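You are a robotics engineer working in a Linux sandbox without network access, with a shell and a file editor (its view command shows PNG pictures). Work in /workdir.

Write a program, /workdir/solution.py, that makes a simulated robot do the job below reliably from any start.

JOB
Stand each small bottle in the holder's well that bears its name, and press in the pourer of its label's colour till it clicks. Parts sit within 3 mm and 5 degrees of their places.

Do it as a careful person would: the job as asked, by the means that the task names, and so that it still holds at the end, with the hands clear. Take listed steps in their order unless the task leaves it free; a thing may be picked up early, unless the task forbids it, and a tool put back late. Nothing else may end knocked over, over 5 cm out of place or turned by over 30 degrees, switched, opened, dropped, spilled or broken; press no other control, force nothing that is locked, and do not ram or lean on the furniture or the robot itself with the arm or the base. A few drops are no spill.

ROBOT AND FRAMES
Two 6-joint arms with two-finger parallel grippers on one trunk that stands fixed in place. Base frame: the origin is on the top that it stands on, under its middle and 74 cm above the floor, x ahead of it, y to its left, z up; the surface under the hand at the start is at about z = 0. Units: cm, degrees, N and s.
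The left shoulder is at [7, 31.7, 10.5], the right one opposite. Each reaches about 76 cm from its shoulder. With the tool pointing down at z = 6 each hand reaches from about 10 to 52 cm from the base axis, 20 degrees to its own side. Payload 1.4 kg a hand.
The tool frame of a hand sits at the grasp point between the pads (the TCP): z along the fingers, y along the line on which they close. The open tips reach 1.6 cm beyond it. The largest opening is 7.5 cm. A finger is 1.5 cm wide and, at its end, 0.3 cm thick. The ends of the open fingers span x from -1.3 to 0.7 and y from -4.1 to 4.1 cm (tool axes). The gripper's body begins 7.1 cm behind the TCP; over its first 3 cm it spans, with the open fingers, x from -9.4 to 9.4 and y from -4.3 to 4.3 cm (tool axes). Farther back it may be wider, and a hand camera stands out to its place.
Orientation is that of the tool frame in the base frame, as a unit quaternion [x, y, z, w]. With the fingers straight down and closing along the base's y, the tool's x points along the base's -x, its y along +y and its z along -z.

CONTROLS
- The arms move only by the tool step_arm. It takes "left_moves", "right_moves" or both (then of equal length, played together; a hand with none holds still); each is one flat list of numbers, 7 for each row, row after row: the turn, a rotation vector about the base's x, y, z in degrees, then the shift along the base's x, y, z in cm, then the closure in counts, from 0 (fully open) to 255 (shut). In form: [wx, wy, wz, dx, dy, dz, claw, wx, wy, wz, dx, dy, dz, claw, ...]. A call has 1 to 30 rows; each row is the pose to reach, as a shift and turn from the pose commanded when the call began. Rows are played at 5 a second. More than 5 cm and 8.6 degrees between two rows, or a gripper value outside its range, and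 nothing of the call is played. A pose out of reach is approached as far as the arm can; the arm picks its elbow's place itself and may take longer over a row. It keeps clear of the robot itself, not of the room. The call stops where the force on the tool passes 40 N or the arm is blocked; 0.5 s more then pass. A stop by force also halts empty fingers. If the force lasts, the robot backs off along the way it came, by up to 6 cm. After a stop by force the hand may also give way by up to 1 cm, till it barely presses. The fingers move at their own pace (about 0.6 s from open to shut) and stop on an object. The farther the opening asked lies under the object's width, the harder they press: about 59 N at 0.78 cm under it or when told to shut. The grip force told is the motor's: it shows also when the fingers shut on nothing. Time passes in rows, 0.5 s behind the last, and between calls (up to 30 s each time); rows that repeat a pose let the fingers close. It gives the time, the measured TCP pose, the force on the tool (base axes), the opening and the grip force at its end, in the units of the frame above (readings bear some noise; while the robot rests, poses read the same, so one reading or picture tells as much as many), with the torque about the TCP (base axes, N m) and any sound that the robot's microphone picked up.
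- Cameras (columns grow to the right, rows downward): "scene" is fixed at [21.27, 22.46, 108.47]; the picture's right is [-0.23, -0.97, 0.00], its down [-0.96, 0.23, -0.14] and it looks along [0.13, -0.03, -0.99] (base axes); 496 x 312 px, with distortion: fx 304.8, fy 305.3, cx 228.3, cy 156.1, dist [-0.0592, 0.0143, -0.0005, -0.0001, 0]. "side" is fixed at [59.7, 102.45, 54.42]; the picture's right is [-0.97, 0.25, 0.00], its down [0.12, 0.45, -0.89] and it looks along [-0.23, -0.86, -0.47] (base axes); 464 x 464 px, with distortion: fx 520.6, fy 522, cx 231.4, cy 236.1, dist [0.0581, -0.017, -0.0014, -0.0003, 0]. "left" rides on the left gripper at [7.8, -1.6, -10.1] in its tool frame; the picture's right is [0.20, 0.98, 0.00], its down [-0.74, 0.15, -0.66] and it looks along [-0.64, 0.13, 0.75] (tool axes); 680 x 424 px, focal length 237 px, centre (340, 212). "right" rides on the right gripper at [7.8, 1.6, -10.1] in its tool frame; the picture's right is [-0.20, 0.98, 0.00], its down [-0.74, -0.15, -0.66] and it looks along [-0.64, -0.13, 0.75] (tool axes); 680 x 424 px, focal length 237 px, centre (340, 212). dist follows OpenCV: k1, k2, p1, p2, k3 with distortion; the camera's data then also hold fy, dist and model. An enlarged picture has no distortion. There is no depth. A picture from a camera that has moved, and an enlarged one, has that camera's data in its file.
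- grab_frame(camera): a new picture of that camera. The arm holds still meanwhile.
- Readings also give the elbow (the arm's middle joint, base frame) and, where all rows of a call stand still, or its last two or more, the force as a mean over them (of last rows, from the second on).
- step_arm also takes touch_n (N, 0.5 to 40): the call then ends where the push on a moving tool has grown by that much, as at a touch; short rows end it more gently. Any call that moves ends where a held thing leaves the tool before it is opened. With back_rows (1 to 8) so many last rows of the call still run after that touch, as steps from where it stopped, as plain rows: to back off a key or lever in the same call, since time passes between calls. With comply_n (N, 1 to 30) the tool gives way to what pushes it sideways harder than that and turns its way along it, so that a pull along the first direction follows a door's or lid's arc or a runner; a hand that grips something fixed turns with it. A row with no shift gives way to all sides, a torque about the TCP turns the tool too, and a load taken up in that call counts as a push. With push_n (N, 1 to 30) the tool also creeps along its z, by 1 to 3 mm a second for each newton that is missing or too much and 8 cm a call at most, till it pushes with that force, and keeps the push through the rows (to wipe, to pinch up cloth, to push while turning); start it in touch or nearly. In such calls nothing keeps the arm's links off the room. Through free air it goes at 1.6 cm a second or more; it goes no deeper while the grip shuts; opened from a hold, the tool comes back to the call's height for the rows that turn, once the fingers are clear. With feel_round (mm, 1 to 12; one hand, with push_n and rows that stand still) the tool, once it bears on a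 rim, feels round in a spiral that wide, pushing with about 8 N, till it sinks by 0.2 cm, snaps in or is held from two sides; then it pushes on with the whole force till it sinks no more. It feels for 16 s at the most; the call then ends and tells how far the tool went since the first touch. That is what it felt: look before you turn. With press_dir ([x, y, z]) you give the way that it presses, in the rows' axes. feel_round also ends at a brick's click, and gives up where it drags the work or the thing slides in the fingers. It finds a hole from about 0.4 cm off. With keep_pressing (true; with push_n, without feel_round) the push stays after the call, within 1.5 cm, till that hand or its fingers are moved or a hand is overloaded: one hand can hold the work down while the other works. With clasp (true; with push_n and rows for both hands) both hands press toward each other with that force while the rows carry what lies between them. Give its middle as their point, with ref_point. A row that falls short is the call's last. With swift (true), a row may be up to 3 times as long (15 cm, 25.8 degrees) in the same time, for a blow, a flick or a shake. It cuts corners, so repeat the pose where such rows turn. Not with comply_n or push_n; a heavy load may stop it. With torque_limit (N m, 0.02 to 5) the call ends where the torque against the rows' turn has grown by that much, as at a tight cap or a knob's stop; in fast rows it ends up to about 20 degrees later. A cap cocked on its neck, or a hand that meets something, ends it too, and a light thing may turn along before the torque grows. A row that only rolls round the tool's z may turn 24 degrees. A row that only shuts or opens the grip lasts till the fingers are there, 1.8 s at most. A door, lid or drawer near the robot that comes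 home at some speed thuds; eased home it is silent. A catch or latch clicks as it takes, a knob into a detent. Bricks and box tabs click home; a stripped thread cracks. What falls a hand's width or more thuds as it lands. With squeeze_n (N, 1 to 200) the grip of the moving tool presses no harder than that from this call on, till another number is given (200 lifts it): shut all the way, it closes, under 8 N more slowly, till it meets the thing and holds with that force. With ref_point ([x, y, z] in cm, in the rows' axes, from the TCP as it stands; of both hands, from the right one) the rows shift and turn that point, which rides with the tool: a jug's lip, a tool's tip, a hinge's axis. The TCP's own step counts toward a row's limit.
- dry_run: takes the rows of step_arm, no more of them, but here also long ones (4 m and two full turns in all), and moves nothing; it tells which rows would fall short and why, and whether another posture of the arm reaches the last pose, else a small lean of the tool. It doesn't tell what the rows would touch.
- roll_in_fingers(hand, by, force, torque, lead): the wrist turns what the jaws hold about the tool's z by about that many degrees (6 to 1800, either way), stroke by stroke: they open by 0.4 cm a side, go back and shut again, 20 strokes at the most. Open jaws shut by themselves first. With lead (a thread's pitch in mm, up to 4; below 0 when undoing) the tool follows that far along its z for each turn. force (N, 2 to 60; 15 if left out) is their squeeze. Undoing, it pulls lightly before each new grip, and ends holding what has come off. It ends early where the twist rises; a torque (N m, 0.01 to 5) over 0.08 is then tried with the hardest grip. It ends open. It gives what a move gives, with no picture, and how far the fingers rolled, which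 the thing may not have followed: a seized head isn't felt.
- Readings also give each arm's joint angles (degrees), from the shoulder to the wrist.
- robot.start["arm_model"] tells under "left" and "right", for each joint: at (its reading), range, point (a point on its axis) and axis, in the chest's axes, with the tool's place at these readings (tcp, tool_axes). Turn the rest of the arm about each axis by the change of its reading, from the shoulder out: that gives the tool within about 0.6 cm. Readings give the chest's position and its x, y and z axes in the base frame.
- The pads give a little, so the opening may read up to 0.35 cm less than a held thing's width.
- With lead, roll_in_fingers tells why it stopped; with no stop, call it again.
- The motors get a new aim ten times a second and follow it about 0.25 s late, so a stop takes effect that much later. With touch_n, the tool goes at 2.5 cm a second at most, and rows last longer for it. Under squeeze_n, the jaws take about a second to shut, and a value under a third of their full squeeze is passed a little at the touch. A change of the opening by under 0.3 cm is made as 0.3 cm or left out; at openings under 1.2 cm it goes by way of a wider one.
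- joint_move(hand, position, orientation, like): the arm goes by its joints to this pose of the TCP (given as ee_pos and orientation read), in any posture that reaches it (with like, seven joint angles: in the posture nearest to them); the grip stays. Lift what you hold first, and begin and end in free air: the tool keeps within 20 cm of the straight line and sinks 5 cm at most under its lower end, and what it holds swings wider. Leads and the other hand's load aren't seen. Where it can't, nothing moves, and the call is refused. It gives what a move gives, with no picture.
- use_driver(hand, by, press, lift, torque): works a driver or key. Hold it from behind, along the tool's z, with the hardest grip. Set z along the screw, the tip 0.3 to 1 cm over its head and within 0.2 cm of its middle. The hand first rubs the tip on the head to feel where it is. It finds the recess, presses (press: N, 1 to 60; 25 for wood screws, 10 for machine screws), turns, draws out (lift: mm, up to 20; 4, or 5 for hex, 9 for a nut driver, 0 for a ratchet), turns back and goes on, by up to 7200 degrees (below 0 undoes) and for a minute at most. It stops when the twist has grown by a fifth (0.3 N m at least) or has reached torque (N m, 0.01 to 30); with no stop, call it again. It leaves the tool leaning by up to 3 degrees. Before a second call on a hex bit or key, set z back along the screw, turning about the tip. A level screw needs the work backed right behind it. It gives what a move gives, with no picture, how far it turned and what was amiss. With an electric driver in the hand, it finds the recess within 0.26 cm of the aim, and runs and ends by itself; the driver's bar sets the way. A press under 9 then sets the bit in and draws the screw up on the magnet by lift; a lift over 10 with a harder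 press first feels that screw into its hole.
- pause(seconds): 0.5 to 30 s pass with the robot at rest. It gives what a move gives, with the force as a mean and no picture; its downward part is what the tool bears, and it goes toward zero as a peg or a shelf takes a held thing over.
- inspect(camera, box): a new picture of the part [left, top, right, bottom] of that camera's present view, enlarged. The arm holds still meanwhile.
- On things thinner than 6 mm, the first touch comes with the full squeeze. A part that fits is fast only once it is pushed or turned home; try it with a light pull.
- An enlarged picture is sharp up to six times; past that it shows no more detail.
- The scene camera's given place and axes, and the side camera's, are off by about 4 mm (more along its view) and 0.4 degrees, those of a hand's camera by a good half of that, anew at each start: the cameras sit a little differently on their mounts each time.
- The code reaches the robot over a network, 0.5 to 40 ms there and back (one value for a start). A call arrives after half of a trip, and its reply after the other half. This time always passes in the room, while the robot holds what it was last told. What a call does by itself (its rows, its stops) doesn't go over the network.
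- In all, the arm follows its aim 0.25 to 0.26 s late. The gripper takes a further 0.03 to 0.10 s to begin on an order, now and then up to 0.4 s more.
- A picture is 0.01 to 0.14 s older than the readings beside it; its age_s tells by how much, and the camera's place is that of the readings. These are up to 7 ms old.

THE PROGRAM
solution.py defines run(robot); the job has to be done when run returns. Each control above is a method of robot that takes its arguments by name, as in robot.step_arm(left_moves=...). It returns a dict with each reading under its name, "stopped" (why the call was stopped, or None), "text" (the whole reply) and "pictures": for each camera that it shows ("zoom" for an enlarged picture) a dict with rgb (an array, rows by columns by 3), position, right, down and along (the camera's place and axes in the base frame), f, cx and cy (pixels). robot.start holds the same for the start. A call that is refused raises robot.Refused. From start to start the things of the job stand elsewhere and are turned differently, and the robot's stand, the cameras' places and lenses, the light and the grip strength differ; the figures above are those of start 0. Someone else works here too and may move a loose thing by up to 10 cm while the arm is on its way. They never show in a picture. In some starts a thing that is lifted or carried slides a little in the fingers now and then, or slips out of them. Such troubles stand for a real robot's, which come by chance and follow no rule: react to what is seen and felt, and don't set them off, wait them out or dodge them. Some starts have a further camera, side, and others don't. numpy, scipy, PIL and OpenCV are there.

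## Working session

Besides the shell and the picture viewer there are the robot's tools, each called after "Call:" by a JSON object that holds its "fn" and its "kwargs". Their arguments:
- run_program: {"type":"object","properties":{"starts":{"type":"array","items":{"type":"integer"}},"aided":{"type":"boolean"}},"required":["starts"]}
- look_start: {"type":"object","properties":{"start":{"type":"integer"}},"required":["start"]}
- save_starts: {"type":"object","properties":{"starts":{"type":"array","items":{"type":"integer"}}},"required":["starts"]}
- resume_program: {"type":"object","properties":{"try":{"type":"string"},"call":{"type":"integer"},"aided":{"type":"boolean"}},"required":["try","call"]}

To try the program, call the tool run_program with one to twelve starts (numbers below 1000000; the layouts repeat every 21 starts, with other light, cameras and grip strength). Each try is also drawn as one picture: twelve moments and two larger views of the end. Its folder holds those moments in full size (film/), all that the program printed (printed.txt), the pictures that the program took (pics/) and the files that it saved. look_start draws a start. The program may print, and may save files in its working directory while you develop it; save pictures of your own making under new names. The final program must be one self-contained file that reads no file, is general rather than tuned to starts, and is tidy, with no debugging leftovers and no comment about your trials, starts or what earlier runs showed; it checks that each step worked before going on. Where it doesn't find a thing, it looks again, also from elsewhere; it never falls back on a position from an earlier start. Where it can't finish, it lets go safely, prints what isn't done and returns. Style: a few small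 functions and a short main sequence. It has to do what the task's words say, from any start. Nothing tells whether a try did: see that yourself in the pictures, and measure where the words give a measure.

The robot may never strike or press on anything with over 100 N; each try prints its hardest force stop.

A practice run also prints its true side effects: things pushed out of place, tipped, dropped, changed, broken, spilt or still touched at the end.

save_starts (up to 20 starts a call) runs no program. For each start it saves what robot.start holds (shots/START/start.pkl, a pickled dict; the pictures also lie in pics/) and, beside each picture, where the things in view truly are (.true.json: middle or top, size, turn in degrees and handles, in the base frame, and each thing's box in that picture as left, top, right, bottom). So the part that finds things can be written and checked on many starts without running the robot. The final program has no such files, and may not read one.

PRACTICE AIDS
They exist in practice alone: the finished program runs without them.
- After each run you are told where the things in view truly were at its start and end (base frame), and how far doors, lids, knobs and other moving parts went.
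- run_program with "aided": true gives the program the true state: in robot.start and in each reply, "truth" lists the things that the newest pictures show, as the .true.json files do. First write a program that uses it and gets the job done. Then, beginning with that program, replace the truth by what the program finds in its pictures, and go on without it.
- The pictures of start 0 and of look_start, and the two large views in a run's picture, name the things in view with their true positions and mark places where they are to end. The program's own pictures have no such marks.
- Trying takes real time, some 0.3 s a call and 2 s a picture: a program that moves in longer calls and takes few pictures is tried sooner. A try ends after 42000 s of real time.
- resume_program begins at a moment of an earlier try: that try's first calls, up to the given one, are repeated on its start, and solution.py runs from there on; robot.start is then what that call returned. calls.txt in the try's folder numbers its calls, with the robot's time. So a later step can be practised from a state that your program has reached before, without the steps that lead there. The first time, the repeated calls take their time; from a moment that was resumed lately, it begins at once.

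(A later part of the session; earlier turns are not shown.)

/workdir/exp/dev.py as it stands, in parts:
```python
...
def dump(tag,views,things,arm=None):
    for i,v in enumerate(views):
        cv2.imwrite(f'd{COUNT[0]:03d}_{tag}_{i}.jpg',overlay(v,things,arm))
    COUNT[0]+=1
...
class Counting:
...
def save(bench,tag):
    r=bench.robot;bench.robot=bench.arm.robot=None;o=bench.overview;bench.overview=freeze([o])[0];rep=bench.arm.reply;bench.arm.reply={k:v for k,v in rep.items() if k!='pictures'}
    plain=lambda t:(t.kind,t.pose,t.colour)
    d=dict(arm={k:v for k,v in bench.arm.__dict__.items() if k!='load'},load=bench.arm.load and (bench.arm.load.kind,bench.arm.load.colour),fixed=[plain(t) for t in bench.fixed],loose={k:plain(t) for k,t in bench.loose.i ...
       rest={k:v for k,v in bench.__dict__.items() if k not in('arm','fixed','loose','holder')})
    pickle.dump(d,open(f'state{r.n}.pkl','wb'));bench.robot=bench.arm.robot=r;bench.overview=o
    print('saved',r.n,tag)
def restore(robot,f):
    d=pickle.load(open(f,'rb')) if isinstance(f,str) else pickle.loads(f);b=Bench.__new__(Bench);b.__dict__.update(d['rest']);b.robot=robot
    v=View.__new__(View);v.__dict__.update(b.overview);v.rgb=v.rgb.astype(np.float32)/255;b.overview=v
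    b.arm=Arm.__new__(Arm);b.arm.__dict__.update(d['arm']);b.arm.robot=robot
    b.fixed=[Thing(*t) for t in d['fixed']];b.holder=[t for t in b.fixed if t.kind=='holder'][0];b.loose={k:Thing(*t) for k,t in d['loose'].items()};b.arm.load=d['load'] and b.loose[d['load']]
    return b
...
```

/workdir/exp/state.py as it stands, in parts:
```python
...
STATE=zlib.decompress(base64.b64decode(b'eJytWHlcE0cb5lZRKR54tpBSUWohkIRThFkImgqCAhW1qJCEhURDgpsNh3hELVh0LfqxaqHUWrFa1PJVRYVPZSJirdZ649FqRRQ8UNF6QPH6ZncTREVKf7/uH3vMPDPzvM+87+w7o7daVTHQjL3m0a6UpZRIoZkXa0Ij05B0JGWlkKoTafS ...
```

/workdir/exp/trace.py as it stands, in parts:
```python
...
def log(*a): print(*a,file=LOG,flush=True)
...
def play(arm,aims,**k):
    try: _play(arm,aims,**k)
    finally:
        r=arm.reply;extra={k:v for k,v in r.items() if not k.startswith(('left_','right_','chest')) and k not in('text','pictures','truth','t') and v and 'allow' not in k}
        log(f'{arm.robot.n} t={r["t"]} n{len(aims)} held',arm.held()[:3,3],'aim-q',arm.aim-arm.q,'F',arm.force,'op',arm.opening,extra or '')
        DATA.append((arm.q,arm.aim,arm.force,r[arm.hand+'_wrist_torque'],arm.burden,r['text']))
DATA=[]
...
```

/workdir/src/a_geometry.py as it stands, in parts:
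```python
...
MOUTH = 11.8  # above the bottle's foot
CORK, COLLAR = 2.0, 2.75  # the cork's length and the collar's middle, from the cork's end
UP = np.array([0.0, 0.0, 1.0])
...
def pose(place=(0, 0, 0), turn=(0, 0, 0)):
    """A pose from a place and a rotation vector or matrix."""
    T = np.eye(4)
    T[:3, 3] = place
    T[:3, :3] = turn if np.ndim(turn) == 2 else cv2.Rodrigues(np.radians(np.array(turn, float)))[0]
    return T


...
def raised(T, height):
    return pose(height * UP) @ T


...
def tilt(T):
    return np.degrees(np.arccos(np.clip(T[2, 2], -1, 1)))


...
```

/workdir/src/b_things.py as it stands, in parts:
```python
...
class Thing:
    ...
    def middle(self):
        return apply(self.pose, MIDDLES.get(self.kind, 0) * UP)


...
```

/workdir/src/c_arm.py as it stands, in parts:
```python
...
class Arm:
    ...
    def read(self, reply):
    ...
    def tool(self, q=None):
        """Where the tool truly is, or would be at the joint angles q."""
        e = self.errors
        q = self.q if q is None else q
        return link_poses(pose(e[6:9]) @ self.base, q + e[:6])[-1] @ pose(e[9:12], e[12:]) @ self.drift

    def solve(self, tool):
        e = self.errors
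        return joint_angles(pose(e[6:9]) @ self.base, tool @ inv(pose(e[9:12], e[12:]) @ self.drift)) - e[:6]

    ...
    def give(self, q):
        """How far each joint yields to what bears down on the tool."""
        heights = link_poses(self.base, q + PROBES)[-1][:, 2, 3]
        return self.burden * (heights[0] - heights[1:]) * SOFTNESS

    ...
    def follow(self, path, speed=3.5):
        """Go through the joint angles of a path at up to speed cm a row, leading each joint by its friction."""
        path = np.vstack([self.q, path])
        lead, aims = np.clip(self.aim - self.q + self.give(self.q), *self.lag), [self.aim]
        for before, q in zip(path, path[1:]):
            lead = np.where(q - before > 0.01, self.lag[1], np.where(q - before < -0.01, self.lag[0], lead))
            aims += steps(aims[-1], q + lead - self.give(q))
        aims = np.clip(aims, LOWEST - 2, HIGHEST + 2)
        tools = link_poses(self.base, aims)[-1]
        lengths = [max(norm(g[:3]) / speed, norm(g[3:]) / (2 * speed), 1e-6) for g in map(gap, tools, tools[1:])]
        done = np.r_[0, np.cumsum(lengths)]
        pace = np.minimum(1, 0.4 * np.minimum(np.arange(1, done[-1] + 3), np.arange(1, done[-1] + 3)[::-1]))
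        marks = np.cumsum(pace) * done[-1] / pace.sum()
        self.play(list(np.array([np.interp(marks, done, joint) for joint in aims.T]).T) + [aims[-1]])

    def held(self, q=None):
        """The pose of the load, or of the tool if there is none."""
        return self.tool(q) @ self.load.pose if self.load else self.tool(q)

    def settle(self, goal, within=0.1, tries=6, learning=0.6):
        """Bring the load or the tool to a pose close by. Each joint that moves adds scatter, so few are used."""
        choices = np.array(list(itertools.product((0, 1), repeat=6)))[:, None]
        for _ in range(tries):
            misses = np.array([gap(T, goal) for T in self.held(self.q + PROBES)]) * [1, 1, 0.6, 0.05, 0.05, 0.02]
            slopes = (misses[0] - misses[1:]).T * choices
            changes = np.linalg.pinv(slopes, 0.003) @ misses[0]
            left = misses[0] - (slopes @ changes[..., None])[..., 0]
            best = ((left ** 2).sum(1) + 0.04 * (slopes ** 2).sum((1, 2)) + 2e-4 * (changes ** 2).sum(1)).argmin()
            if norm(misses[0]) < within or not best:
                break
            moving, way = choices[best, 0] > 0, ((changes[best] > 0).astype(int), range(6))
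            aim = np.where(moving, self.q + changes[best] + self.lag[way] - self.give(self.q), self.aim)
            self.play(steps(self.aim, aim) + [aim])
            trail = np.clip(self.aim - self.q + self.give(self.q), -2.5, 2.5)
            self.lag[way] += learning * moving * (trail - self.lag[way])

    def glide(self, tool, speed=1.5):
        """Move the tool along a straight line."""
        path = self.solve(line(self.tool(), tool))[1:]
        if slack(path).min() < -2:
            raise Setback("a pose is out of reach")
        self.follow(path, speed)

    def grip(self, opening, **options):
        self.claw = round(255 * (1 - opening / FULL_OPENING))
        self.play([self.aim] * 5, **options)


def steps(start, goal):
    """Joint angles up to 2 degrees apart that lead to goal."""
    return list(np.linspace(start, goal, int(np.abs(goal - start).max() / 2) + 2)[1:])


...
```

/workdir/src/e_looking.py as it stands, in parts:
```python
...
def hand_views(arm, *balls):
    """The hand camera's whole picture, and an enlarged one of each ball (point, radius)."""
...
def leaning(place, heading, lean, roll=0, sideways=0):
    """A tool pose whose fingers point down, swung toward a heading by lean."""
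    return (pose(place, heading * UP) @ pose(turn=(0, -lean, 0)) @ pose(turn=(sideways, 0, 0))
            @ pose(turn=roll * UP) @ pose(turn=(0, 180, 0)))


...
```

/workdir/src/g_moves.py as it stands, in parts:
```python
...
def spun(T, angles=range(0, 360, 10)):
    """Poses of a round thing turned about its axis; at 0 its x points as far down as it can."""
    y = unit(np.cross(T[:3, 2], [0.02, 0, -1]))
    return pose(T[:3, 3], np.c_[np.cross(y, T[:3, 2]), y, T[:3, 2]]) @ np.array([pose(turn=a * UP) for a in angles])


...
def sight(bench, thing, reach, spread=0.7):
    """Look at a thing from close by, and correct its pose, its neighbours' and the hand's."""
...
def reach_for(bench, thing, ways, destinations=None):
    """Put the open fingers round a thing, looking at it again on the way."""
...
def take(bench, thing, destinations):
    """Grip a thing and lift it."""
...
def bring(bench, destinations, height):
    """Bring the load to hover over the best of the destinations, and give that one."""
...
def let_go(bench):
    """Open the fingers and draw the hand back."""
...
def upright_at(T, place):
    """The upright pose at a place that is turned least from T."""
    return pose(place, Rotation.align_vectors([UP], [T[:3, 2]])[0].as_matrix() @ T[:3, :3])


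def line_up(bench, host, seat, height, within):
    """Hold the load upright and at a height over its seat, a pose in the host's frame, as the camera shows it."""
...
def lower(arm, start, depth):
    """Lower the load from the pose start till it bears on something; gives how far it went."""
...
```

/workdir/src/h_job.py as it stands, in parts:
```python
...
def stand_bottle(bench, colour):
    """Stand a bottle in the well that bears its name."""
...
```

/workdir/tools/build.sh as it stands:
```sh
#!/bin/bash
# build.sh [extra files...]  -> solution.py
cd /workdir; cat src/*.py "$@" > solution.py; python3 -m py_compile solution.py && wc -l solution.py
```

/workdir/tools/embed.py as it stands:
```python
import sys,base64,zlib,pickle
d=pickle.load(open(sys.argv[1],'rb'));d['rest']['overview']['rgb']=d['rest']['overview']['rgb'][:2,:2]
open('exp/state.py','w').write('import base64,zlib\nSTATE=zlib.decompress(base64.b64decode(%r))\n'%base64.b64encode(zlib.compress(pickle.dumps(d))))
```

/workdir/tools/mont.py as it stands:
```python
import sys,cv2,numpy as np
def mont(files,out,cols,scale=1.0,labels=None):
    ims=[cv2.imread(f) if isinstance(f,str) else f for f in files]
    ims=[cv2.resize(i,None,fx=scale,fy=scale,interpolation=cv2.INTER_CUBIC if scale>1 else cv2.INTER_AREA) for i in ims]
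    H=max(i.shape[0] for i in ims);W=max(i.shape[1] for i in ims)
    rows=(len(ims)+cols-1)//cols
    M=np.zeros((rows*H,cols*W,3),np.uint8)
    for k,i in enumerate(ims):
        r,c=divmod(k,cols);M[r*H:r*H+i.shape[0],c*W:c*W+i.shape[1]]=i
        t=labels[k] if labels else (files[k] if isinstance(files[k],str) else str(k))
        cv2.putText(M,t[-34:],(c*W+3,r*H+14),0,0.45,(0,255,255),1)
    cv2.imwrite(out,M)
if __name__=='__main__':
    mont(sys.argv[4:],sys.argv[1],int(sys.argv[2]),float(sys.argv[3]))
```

Call:
{"fn": "resume_program", "kwargs": {"try": "runs/013_start15", "call": 111}}

```text
start 15: the program crashed; ended at 150 s after 23 calls; force stops 0; side effects: sp basil pourer is still touched; picture: runs/019_start15/film.png
truly, at the start (base frame, cm): spiced rum bottle middle [31.5, 5.8, 5.9], turned 54.0 degrees; peach syrup bottle middle [17.0, -13.3, 5.9], turned 1.0 degrees; basil syrup bottle middle [42.4, -36.7, 5.9], turned 92.0 degrees; cacao syrup bottle middle [52.5, -46.7, 5.9], turned -160.0 degrees; blue pourer middle [51.0, -14.9, 1.5], turned -99.0 degrees; orange pourer middle [14.5, 1.7, 1.5], turned -179.0 degrees; green pourer middle [15.5, -21.9, 1.5], turned 44.0 degrees; red pourer middle [38.1, -1.1, 1.5], turned -162.0 degrees; pourer block middle [31.1, -25.5, 1.4], turned -45.0 degrees; leaflet middle [57.2, 3.2, 13.3], turned -43.0 degrees
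truly, at the end (base frame, cm): spiced rum bottle middle [31.0, -7.6, 6.9], turned 44.0 degrees; peach syrup bottle middle [17.0, -13.3, 5.9], turned 1.0 degrees; basil syrup bottle middle [42.4, -36.7, 5.9], turned 92.0 degrees; cacao syrup bottle middle [52.5, -46.7, 5.9], turned -160.0 degrees; blue pourer middle [51.0, -14.9, 1.5], turned -99.0 degrees; orange pourer middle [14.5, 1.7, 1.5], turned -179.0 degrees; green pourer middle [31.2, -7.4, 15.3], turned 127.0 degrees; red pourer middle [35.5, -2.0, 1.5], turned 18.0 degrees; pourer block middle [31.1, -25.5, 1.4], turned -45.0 degrees; leaflet middle [57.2, 3.2, 13.3], turned -43.0 degrees
gone 1.4434897795406894
saved 120 lowered
Traceback (most recent call last):
  File "solution.py", line 1156, in run
    arm.burden=-F;aim=q0+arm.lag.mean(0)-arm.give(q0);arm.play(steps(arm.aim,aim)+[aim]*2);log('   F',F,arm.q-q0,arm.reply['right_wrist_torque'])
                                                      ~~~~~~~~^^^^^^^^^^^^^^^^^^^^^^^^^^^^
  File "solution.py", line 1133, in play
    try: _play(arm,aims,**k)
         ~~~~~^^^^^^^^^^^^^^
  File "solution.py", line 299, in play
    raise Setback(f"the arm was stopped: {self.reply['stopped']}")
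<run_path>.Setback: the arm was stopped: stopped in row 3 (right hand): the arm was blocked; the commanded pose is now the measured one
```

```bash
cd /workdir; cut -c1-200 runs/019_start15/log.txt | sed -n '/<< lower/,$p';  python3 tools/mont.py v/a.png 2 1 $(ls runs/019_start15/d*_in*.jpg | tail -4)
```

```text
<< lower 3.9s 1.4434897795406894
121 t=139.5 n4 held [31.19 -8.08 11.65] aim-q [-0.33 -0.39  1.55  0.25 -0.    0.29] F [0.74 0.4  3.12] op 2.86 
   F 2 [ 0.21  1.07 -1.32  1.69  0.   -0.24] [-0.02, 0.02, 0.03]
122 t=140.6 n3 held [31.19 -8.15 11.62] aim-q [-0.21  0.21  2.24  2.07 -0.22  0.2 ] F [-0.11  0.28  4.81] op 2.86 
   F 4 [ 0.09  0.93 -1.4   1.9   0.09 -0.14] [-0.02, 0.03, -0.03]
123 t=141.8 n3 held [31.18 -8.14 11.54] aim-q [-0.15  0.7   2.67  4.29 -0.46  0.32] F [-0.68  0.06  7.05] op 2.86 
   F 6 [ 0.03  0.88 -1.22  1.7   0.21 -0.24] [0.01, 0.03, -0.01]
124 t=142.9 n3 held [31.15 -8.19 11.44] aim-q [-0.05  1.34  3.09  6.37 -0.69  0.33] F [-0.76  0.54  9.09] op 2.86 
   F 8 [-0.07  0.7  -1.03  1.64  0.31 -0.24] [0.07, -0.04, 0.0]
127 t=144.0 n3 held [31.04 -8.23 11.35] aim-q [-0.06  2.22  3.35  8.5  -0.93  0.35] F [-1.23  0.07 10.15] op 2.86 
   F 10 [-0.06  0.26 -0.67  1.54  0.41 -0.24] [0.2, -0.09, 0.02]
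128 t=145.1 n3 held [30.93 -8.29 11.18] aim-q [-0.08  2.71  3.96 10.19 -1.07  0.37] F [-0.49 -0.22 11.91] op 2.86 
   F 12 [-0.04  0.22 -0.67  1.87  0.43 -0.24] [0.24, -0.09, 0.02]
129 t=146.2 n3 held [30.86 -8.37 10.79] aim-q [ 0.09  3.1   4.28 12.25 -1.46  0.37] F [-0.86 -0.15 13.03] op 2.86 
   F 14 [-0.21  0.28 -0.38  1.83  0.69 -0.23] [0.27, -0.13, 0.0]
130 t=147.3 n3 held [30.78 -8.35 10.62] aim-q [-0.    4.04  4.91 14.13 -1.58  0.49] F [-1.68 -1.1  17.39] op 2.86 
   F 16 [-0.12 -0.2  -0.41  1.98  0.68 -0.33] [0.17, -0.09, 0.02]
133 t=148.5 n3 held [30.56 -8.28 10.33] aim-q [-0.32  4.52  5.38 15.98 -1.72  0.6 ] F [-1.47 -1.44 18.18] op 2.86 
   F 18 [ 0.2  -0.23 -0.27  2.16  0.69 -0.43] [0.16, -0.12, -0.03]
134 t=150.1 n3 held [31.12 -8.05 11.16] aim-q [0. 0. 0. 0. 0. 0.] F [-2.34 -1.34 20.64] op 2.86 {'stopped': 'stopped in row 3 (right hand): the arm was blocked; the commanded pose is now the measured 
```

View /workdir/v/a.png

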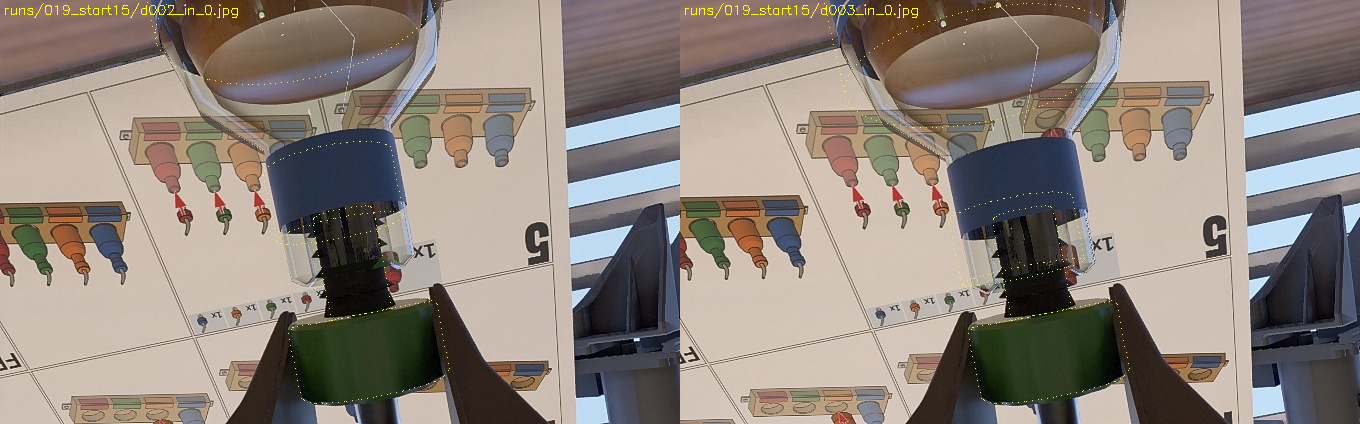

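```bash
cd /workdir; python3 tools/embed.py runs/019_start15/state120.pkl; cat > exp/e7.py <<'E'
def run(robot):
    robot=Counting(robot);b=restore(robot,STATE);robot.n=120;arm=b.arm
    bot=b.loose['bottle','blue'];p=b.loose['pourer','green'];seat=pose((MOUTH-CORK)*UP)
    def rel(tag):
        print(tag,(inv(bot.pose)@p.pose)[:3,3],tilt(p.pose),tilt(bot.pose))
    try:
        q0=arm.q.copy()
        for F in (4,8,11,5,0):
            arm.burden=-F;aim=q0+arm.lag.mean(0)-arm.give(q0);arm.play(steps(arm.aim,aim)+[aim]);log('   F',F,arm.q-q0,arm.reply['right_wrist_torque'])
        let_go(b);sight(b,p,.6,.3);rel('released');save(b,'released')
        ways=[(inv(leaning((3.5+1.6+.4)*UP,0,lean,roll)),1.2,abs(lean-10)/5) for lean in (4,10,16) for roll in range(-90,91,30)]
        reach_for(b,p,ways);rel('above');arm.grip(1.4);save(b,'above')
        dump('in',hand_views(arm,(p.middle(),3))[1:],[p,bot],arm)
        q0=arm.solve(raised(arm.tool(),-.6));lead=arm.lag.mean(0);print('q0',q0)
        for F in range(2,45,3):
            arm.burden=-F;aim=q0+lead-arm.give(q0);arm.play(steps(arm.aim,aim)+[aim]*2);log('   F',F,arm.q-q0,arm.reply['right_wrist_torque'])
            if 'click' in arm.reply['text']: print(F,arm.force,{k:v for k,v in arm.reply.items() if 'click' in str(v) and k!='text'});break
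        dump('in',hand_views(arm,(p.middle(),3))[1:],[p,bot],arm)
        arm.burden=0;arm.play(steps(arm.aim,q0)+[q0]);arm.glide(raised(arm.tool(),1));arm.grip(4);arm.glide(raised(arm.tool(),5));p.pose=upright_at(p.pose,(bot.pose@seat)[:3,3]);sight(b,p,.6,.3);rel('end')
    finally: pickle.dump(DATA,open('data.pkl','wb'))
E
tools/build.sh exp/dev.py exp/trace.py exp/state.py exp/e7.py; cat runs/019_start15/calls.txt | sed -n 118,122p
```

```text
1166 solution.py
118 136.2 s step_arm
119 137.1 s step_arm
120 138.2 s step_arm
121 139.5 s step_arm
122 140.6 s step_arm
```

Call:
{"fn": "resume_program", "kwargs": {"try": "runs/019_start15", "call": 120}}

```text
start 15: the program crashed; ended at 148 s after 9 calls; force stops 0; side effects: none; picture: runs/020_start15/film.png
truly, at the start (base frame, cm): spiced rum bottle middle [31.5, 5.8, 5.9], turned 54.0 degrees; peach syrup bottle middle [17.0, -13.3, 5.9], turned 1.0 degrees; basil syrup bottle middle [42.4, -36.7, 5.9], turned 92.0 degrees; cacao syrup bottle middle [52.5, -46.7, 5.9], turned -160.0 degrees; blue pourer middle [51.0, -14.9, 1.5], turned -99.0 degrees; orange pourer middle [14.5, 1.7, 1.5], turned -179.0 degrees; green pourer middle [15.5, -21.9, 1.5], turned 44.0 degrees; red pourer middle [38.1, -1.1, 1.5], turned -162.0 degrees; pourer block middle [31.1, -25.5, 1.4], turned -45.0 degrees; leaflet middle [57.2, 3.2, 13.3], turned -43.0 degrees
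truly, at the end (base frame, cm): spiced rum bottle middle [30.9, -7.7, 6.9], turned 44.0 degrees; peach syrup bottle middle [17.0, -13.3, 5.9], turned 1.0 degrees; basil syrup bottle middle [42.4, -36.7, 5.9], turned 92.0 degrees; cacao syrup bottle middle [52.5, -46.7, 5.9], turned -160.0 degrees; blue pourer middle [51.0, -14.9, 1.5], turned -99.0 degrees; orange pourer middle [14.5, 1.7, 1.5], turned -179.0 degrees; green pourer middle [30.9, -7.6, 14.8], turned 129.0 degrees; red pourer middle [35.5, -2.0, 1.5], turned 18.0 degrees; pourer block middle [31.1, -25.5, 1.4], turned -45.0 degrees; leaflet middle [57.2, 3.2, 13.3], turned -43.0 degrees
Traceback (most recent call last):
  File "solution.py", line 1156, in run
    let_go(b);sight(b,p,.6,.3);rel('released');save(b,'released')
              ~~~~~^^^^^^^^^^^
  File "solution.py", line 946, in sight
    raise Setback(f"the {thing.colour} {thing.kind} is not where it was")
<run_path>.Setback: the green pourer is not where it was
```

```bash
cd /workdir; cut -c1-200 runs/020_start15/log.txt; cp $(ls runs/020_start15/d*.jpg | tail -1) v/a.jpg
```

```text
121 t=139.5 n4 held [31.21 -8.09 11.65] aim-q [-0.14  1.14  0.75  3.65 -0.25  0.08] F [-1.3  0.3  2.7] op 2.86 
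   F 4 [ 0.02  0.    0.08  0.18  0.11 -0.  ] [0.08, -0.07, -0.05]
122 t=140.6 n3 held [31.1  -8.08 11.52] aim-q [-0.3   1.96  1.92  7.38 -0.46  0.12] F [-0.1 -0.1  6.2] op 2.86 
   F 8 [ 0.18  0.09  0.11  0.37  0.04 -0.01] [0.15, -0.08, 0.01]
123 t=141.8 n3 held [31.   -8.13 11.36] aim-q [-0.31  2.52  2.8  10.02 -0.72  0.14] F [-1.1  0.   9.6] op 2.86 
   F 11 [0.19 0.21 0.14 0.65 0.09 0.  ] [0.21, -0.14, 0.03]
124 t=143.1 n4 held [31.18 -8.1  11.58] aim-q [-0.14  1.28  1.06  4.52 -0.33  0.09] F [-0.2 -0.9  1.9] op 2.86 
   F 5 [ 0.02  0.08  0.07  0.28  0.11 -0.  ] [0.19, -0.1, 0.03]
125 t=144.4 n4 held [31.26 -8.05 11.72] aim-q [-0.08  0.21 -0.39 -0.18 -0.1  -0.06] F [-0.6  0.7  0.1] op 2.86 
   F 0 [-0.03  0.02  0.01  0.09  0.23  0.09] [0.04, 0.0, 0.0]
>> let_go
126 t=146.1 n5 held [31.17 -8.19 14.73] aim-q [-0.13  0.21 -0.38 -0.17 -0.07 -0.06] F [-0.06  0.26  0.  ] op 5.05 
127 t=148.2 n8 held [ 27.92 -11.82  18.25] aim-q [-0.73 -0.25 -1.48  1.15  0.99  0.72] F [-1.3  1.4 -1. ] op 5.05 
<< let_go 2.1s 
 look d000 hand [ 0.04 -0.01  0.06  0.02  0.17 -0.08] | holder 5.2  | bottleblue [0.36 0.47 0.68] [0.08 0.14 0.   0.   0.01 0.11] | pourergreen [0.26 0.3 ] [ 0.32 -0.07 -0.3  -2.78 -2.7   0.67]
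```

View /workdir/v/a.jpg

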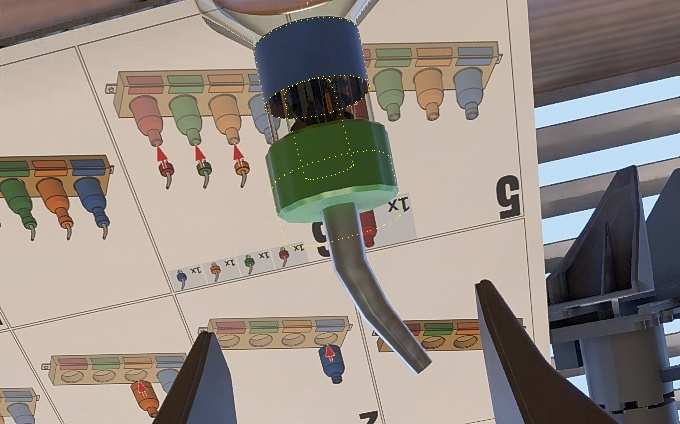

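```bash
cd /workdir; sed -i "s/let_go(b);sight(b,p,.6,.3);rel('released')/let_go(b);p.pose=upright_at(p.pose,(bot.pose@seat)[:3,3]);sight(b,p,.6,.3);rel('released')/" exp/e7.py
tools/build.sh exp/dev.py exp/trace.py exp/state.py exp/e7.py
```

```text
1166 solution.py
```

Call:
{"fn": "resume_program", "kwargs": {"try": "runs/019_start15", "call": 120}}

```text
start 15: the program crashed; ended at 185 s after 43 calls; force stops 1, the hardest at 41 N; side effects: sp basil pourer is still touched; picture: runs/021_start15/film.png
truly, at the start (base frame, cm): spiced rum bottle middle [31.5, 5.8, 5.9], turned 54.0 degrees; peach syrup bottle middle [17.0, -13.3, 5.9], turned 1.0 degrees; basil syrup bottle middle [42.4, -36.7, 5.9], turned 92.0 degrees; cacao syrup bottle middle [52.5, -46.7, 5.9], turned -160.0 degrees; blue pourer middle [51.0, -14.9, 1.5], turned -99.0 degrees; orange pourer middle [14.5, 1.7, 1.5], turned -179.0 degrees; green pourer middle [15.5, -21.9, 1.5], turned 44.0 degrees; red pourer middle [38.1, -1.1, 1.5], turned -162.0 degrees; pourer block middle [31.1, -25.5, 1.4], turned -45.0 degrees; leaflet middle [57.2, 3.2, 13.3], turned -43.0 degrees
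truly, at the end (base frame, cm): spiced rum bottle middle [31.0, -7.6, 6.9], turned 44.0 degrees; peach syrup bottle middle [17.0, -13.3, 5.9], turned 1.0 degrees; basil syrup bottle middle [42.4, -36.7, 5.9], turned 92.0 degrees; cacao syrup bottle middle [52.5, -46.7, 5.9], turned -160.0 degrees; blue pourer middle [51.0, -14.9, 1.5], turned -99.0 degrees; orange pourer middle [14.5, 1.7, 1.5], turned -179.0 degrees; green pourer middle [31.0, -7.5, 14.8], turned 131.0 degrees; red pourer middle [35.5, -2.0, 1.5], turned 18.0 degrees; pourer block middle [31.1, -25.5, 1.4], turned -45.0 degrees; leaflet middle [57.2, 3.2, 13.3], turned -43.0 degrees
released [0.26 0.3  9.86] 5.002367527146478 0.2655597325606063
saved 129 released
above [-0.01  0.07  9.7 ] 0.7252614288065947 0.21964856422291815
saved 146 above
q0 [ 50.39   4.24   2.22 -24.58  -4.41  46.39]
Traceback (most recent call last):
  File "solution.py", line 1162, in run
    arm.burden=-F;aim=q0+lead-arm.give(q0);arm.play(steps(arm.aim,aim)+[aim]*2);log('   F',F,arm.q-q0,arm.reply['right_wrist_torque'])
                                           ~~~~~~~~^^^^^^^^^^^^^^^^^^^^^^^^^^^^
  File "solution.py", line 1133, in play
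    try: _play(arm,aims,**k)
         ~~~~~^^^^^^^^^^^^^^
  File "solution.py", line 299, in play
    raise Setback(f"the arm was stopped: {self.reply['stopped']}")
<run_path>.Setback: the arm was stopped: stopped in row 3 (right hand): the force on the tool passed its limit at 41 N (the readings are from after the stop); the commanded pose is now the measured one
```

```bash
cd /workdir; cut -c1-200 runs/021_start15/log.txt | sed -n '/<< let_go/,$p'; python3 tools/mont.py v/a.png 2 1 $(ls runs/021_start15/d*.jpg | tail -4)
```

```text
<< let_go 2.4s 
 look d000 hand [ 0.04 -0.04  0.07 -0.03  0.17  0.02] | holder 5.2  | bottleblue [0.36 0.46 0.71] [ 0.08  0.13  0.   -0.    0.01 -0.09] | pourergreen [0.94 0.09] [ 0.38  0.4   0.06  3.51 -3.57 -0.29]
>> choose_grasp
<< choose_grasp 0.1s 
130 t=150.3 n5 held [ 27.92 -11.9   18.41] aim-q [-0.6  -0.15 -1.3   0.84  0.8   0.71] F [ 0.    0.64 -1.36] op 3.46 
131 t=153.3 n12 held [30.3  -9.42 22.31] aim-q [ 0.22  1.21 -1.27  0.73 -0.6   0.81] F [-2.  -1.8 -1.7] op 3.46 
 look d001 hand [-0.06  0.04 -0.25  0.16 -0.36 -0.17] | holder 5.4  | bottleblue [0.31 0.29 0.46] [-0.1  -0.04  0.01 -0.03  0.03 -0.27] | pourergreen [0.92 0.21] [-0.36 -0.15 -0.3  -3.92  3.93 -0.69]
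>> choose_grasp
<< choose_grasp 0.1s 
134 t=155.2 n5 held [30.41 -9.15 22.06] aim-q [ 0.24  0.74 -0.65  0.23 -0.59  0.8 ] F [-1.34 -1.72 -2.16] op 3.46 
135 t=157.6 n9 held [31.04 -8.05 17.97] aim-q [ 0.33 -1.35  0.92 -1.02 -0.78  0.72] F [1.5 2.  1.6] op 3.46 
136 t=158.7 n3 held [30.64 -8.54 17.88] aim-q [ 0.19 -0.85  0.45  0.35 -0.54  0.51] F [-0.5 -0.5 -0.3] op 3.46 
137 t=159.8 n3 held [31.02 -8.11 18.9 ] aim-q [ 0.25 -0.84 -0.38  0.1  -0.56 -0.72] F [-0.3  0.6  0.5] op 3.46 
138 t=160.7 n2 held [30.83 -8.18 18.37] aim-q [ 0.12  0.73  0.74  0.11 -0.57 -0.69] F [ 0.  -0.1  0.5] op 3.46 
 look d002 hand [-0.01 -0.15  0.16 -0.33 -0.09 -0.03] | holder 5.8  | bottleblue [0.41 0.28 0.43] [-0.02 -0.02 -0.    0.01  0.03  0.23] | pourergreen [0.89 0.16] [-0.06 -0.1   0.14 -0.23 -0.06 -0.4 ]
141 t=162.8 n6 held [31.22 -7.92 15.8 ] aim-q [-0.33 -1.08  0.69 -1.36  0.31  0.83] F [1.4 1.6 1.9] op 3.46 
142 t=163.7 n2 held [31.31 -7.85 15.74] aim-q [-0.36 -1.17  0.52 -1.16  0.19  0.89] F [1.5 1.  1.9] op 3.48 
143 t=164.6 n2 held [31.37 -7.92 15.84] aim-q [-0.28 -1.37  0.43 -1.07 -0.85  0.78] F [-0.7  1.4 -0.5] op 3.48 
144 t=165.5 n2 held [31.34 -7.92 15.9 ] aim-q [-0.32 -1.57  0.43 -1.09 -0.86  0.79] F [0.3 1.3 0.9] op 3.48 
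145 t=166.4 n2 held [31.28 -7.99 16.24] aim-q [-0.36 -0.84  0.03 -0.73 -0.78  0.8 ] F [0.9 1.3 1.1] op 3.48 
146 t=168.1 n5 held [31.28 -8.   16.68] aim-q [-0.4  -0.11  0.09 -0.59 -0.65  0.9 ] F [0.21 0.93 1.12] op 1.38 
149 t=169.3 n3 held [31.09 -8.08 16.16] aim-q [-0.22  0.1   0.88 -0.74  0.46  0.01] F [0.5  0.74 2.86] op 1.35 
   F 2 [ 0.11  0.2  -0.51  0.95  0.1  -0.09] [-0.05, 0.02, 0.02]
150 t=170.4 n3 held [31.09 -8.06 16.12] aim-q [-0.15  0.74  1.5   0.02  0.95 -0.3 ] F [-0.18  0.94  5.41] op 1.35 
   F 5 [ 0.03  0.24 -0.5   0.92  0.32  0.01] [-0.03, 0.06, 0.0]
151 t=171.5 n3 held [31.02 -8.04 16.05] aim-q [-0.19  1.48  1.92  0.88  1.53 -0.41] F [-0.32  1.63  9.23] op 1.35 
   F 8 [ 0.07  0.17 -0.29  0.8   0.44 -0.1 ] [-0.06, 0.06, -0.02]
152 t=172.6 n3 held [30.94 -7.99 16.02] aim-q [-0.36  2.2   2.44  1.66  2.25 -0.62] F [-0.12  0.84 11.82] op 1.35 
   F 11 [ 0.24  0.13 -0.18  0.75  0.42 -0.1 ] [-0.07, 0.06, 0.04]
153 t=173.7 n3 held [30.9  -7.98 15.98] aim-q [-0.38  2.89  2.99  2.42  2.85 -0.83] F [-0.16  0.52 14.54] op 1.32 
   F 14 [ 0.26  0.12 -0.1   0.74  0.53 -0.1 ] [-0.04, 0.08, 0.01]
154 t=174.8 n3 held [30.91 -8.01 15.92] aim-q [-0.28  3.48  3.61  3.11  3.45 -1.04] F [-0.42  0.58 16.87] op 1.32 
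   F 17 [ 0.16  0.2  -0.09  0.78  0.64 -0.09] [-0.09, 0.06, -0.01]
155 t=176.0 n3 held [30.83 -8.05 15.87] aim-q [-0.35  4.31  3.96  3.92  4.17 -1.25] F [-0.27  0.49 19.46] op 1.32 
   F 20 [ 0.23  0.04  0.19  0.71  0.62 -0.09] [-0.08, 0.08, -0.01]
156 t=177.1 n3 held [30.76 -8.18 15.69] aim-q [-0.25  4.95  4.28  4.58  4.77 -1.46] F [-0.45  0.1  21.6 ] op 1.32 
   F 23 [ 0.13  0.08  0.5   0.79  0.72 -0.09] [-0.03, 0.08, 0.01]
157 t=178.2 n3 held [30.77 -8.18 15.36] aim-q [-0.24  5.09  4.83  5.28  5.48 -1.67] F [-0.43  0.5  22.6 ] op 1.32 
   F 26 [ 0.12  0.63  0.58  0.82  0.71 -0.09] [-0.11, 0.06, 0.02]
158 t=179.3 n3 held [30.75 -8.18 15.31] aim-q [-0.22  5.61  5.56  5.86  6.09 -1.89] F [-0.44  0.41 24.4 ] op 1.32 
   F 29 [ 0.1   0.78  0.48  0.97  0.81 -0.08] [-0.05, 0.05, -0.02]
159 t=180.4 n3 held [30.71 -8.17 15.25] aim-q [-0.23  6.24  6.14  6.59  6.69 -2.09] F [-0.21  0.69 27.49] op 1.32 
   F 32 [ 0.11  0.83  0.53  0.99  0.92 -0.09] [-0.1, 0.07, 0.0]
160 t=181.5 n3 held [30.66 -8.13 15.21] aim-q [-0.34  6.87  6.73  7.34  7.4  -2.21] F [ 0.08  0.25 31.2 ] op 1.32 
   F 35 [ 0.22  0.87  0.57  0.97  0.91 -0.19] [-0.05, 0.11, 0.02]
161 t=182.6 n3 held [30.66 -8.17 15.19] aim-q [-0.25  7.56  7.32  8.04  7.99 -2.51] F [-0.21  1.22 33.44] op 1.32 
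   F 38 [ 0.13  0.86  0.61  1.01  1.02 -0.09] [-0.11, 0.08, 0.01]
162 t=183.7 n3 held [30.63 -8.16 15.15] aim-q [-0.29  8.23  7.88  8.8   8.68 -2.72] F [ 0.3   1.81 36.83] op 1.32 
   F 41 [ 0.17  0.86  0.68  0.98  1.04 -0.09] [-0.11, 0.12, -0.01]
163 t=184.9 n3 held [31.01 -8.   16.08] aim-q [0. 0. 0. 0. 0. 0.] F [ 0.39  1.45 39.56] op 1.35 {'stopped': 'stopped in row 3 (right hand): the force on the tool passed its limit at 41 N (the readings
```

View /workdir/v/a.png

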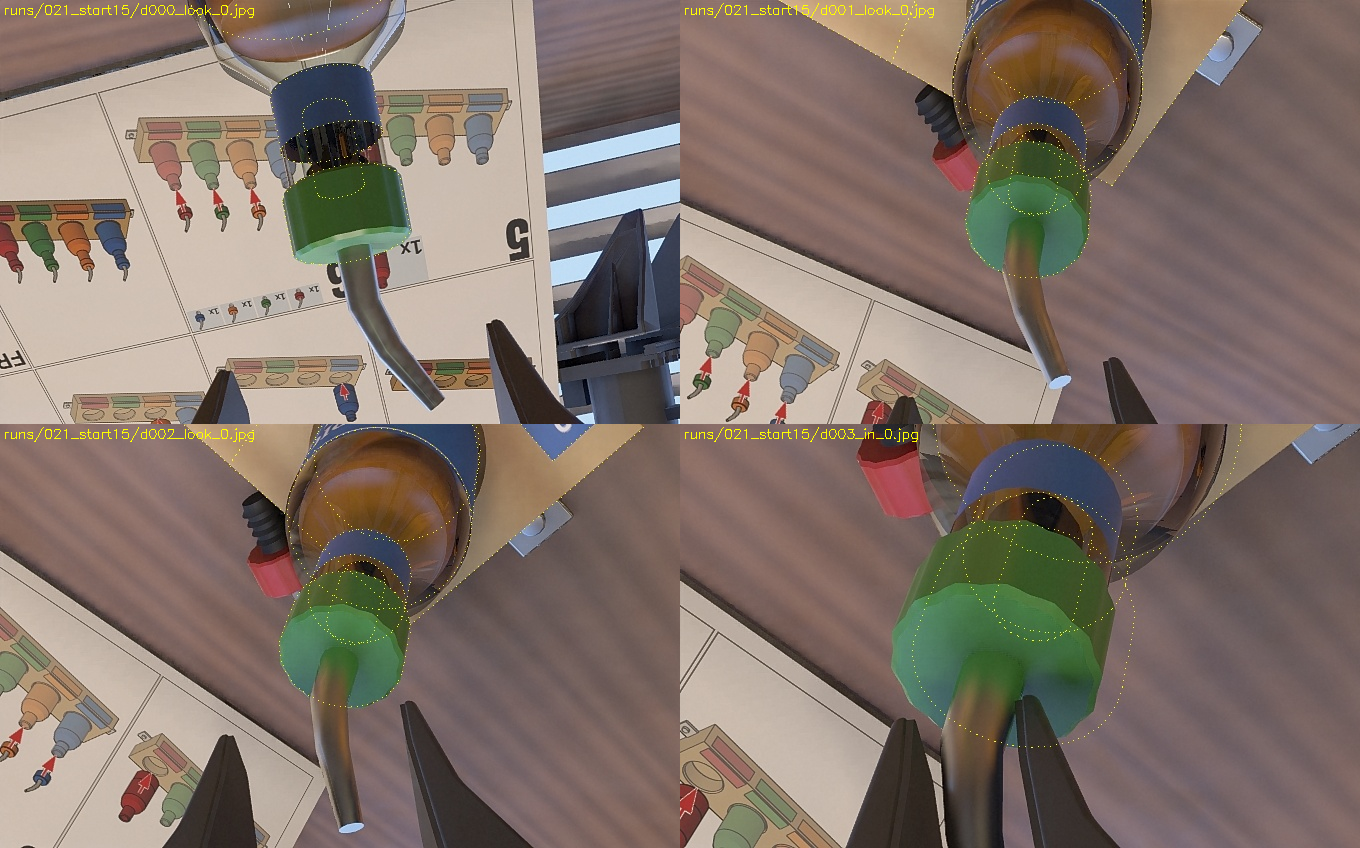

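```bash
cd /workdir; python3 - <<'E'
s=open('src/c_arm.py').read()
s=s.replace("""+ [aims[-1]])

""","""+ [aims[-1]])
        self.learn(path[-1] - path[max(len(path) - 4, 0)], 0.6)

    def learn(self, change, rate):
        \"\"\"Note how far the joints that have just made a change trail their aims.\"\"\"
        way = (change > 0).astype(int)
        trail = np.clip(self.aim - self.q + self.give(self.q), -2, 2)
        news = rate * (np.abs(change) > 0.05) * (trail - self.lag[way, range(6)])
        self.lag += np.where(way == [[0], [1]], news, -0.5 * news)

""")
a=s.index("            moving, way = choices");b=s.index("    def glide(")
s=s[:a]+'''            change = changes[best]
            aim = np.where(choices[best, 0], self.q + change + np.where(change < 0, *self.lag) - self.give(self.q), self.aim)
            self.play(steps(self.aim, aim) + [aim])
            self.learn(change, learning)

'''+s[b:]
open('src/c_arm.py','w').write(s)
E
python3 tools/embed.py runs/011_start15/state78.pkl; cat > exp/e7.py <<'E'
def run(robot):
    robot=Counting(robot);b=restore(robot,STATE);robot.n=78;arm=b.arm
    bot=b.loose['bottle','green'];p=b.loose['pourer','green'];seat=pose((MOUTH-CORK)*UP)
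    def rel(tag):
        print(tag,(inv(bot.pose)@p.pose)[:3,3],tilt(p.pose),tilt(bot.pose))
    try:
        stand_bottle(b,'green');save(b,'bottle');seats=spun(bot.pose@seat)
        take(b,p,seats);bring(b,seats,4)
        start=line_up(b,bot,seat,CORK+.5,.08);save(b,'lined');g=lower(arm,start,2.5);print('gone',g);save(b,'lowered')
        dump('in',hand_views(arm,(arm.held()[:3,3]+UP,3))[1:],[p,bot],arm)
    finally: pickle.dump(DATA,open('data.pkl','wb'))
E
tools/build.sh exp/dev.py exp/trace.py exp/state.py exp/e7.py
```

```text
1164 solution.py
```

Call:
{"fn": "resume_program", "kwargs": {"try": "runs/011_start15", "call": 78}}

```text
start 15: the program ran to its end; ended at 172 s after 73 calls; force stops 0; side effects: sp basil pourer is still touched; picture: runs/022_start15/film.png
truly, at the start (base frame, cm): spiced rum bottle middle [31.5, 5.8, 5.9], turned 54.0 degrees; peach syrup bottle middle [17.0, -13.3, 5.9], turned 1.0 degrees; basil syrup bottle middle [42.4, -36.7, 5.9], turned 92.0 degrees; cacao syrup bottle middle [52.5, -46.7, 5.9], turned -160.0 degrees; blue pourer middle [51.0, -14.9, 1.5], turned -99.0 degrees; orange pourer middle [14.5, 1.7, 1.5], turned -179.0 degrees; green pourer middle [15.5, -21.9, 1.5], turned 44.0 degrees; red pourer middle [38.1, -1.1, 1.5], turned -162.0 degrees; pourer block middle [31.1, -25.5, 1.4], turned -45.0 degrees; leaflet middle [57.2, 3.2, 13.3], turned -43.0 degrees
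truly, at the end (base frame, cm): spiced rum bottle middle [31.0, -7.7, 6.9], turned 44.0 degrees; peach syrup bottle middle [17.0, -13.3, 5.9], turned 1.0 degrees; basil syrup bottle middle [43.3, -19.5, 7.0], turned 121.0 degrees; cacao syrup bottle middle [52.5, -46.7, 5.9], turned -160.0 degrees; blue pourer middle [51.0, -14.9, 1.5], turned -99.0 degrees; orange pourer middle [14.5, 1.7, 1.5], turned -179.0 degrees; green pourer middle [43.8, -19.4, 15.1], turned 93.0 degrees; red pourer middle [35.5, -2.0, 1.5], turned 18.0 degrees; pourer block middle [31.1, -25.5, 1.4], turned -45.0 degrees; leaflet middle [57.2, 3.2, 13.3], turned -43.0 degrees
saved 115 bottle
saved 142 lined
gone 2.1897993600069245
saved 149 lowered
```

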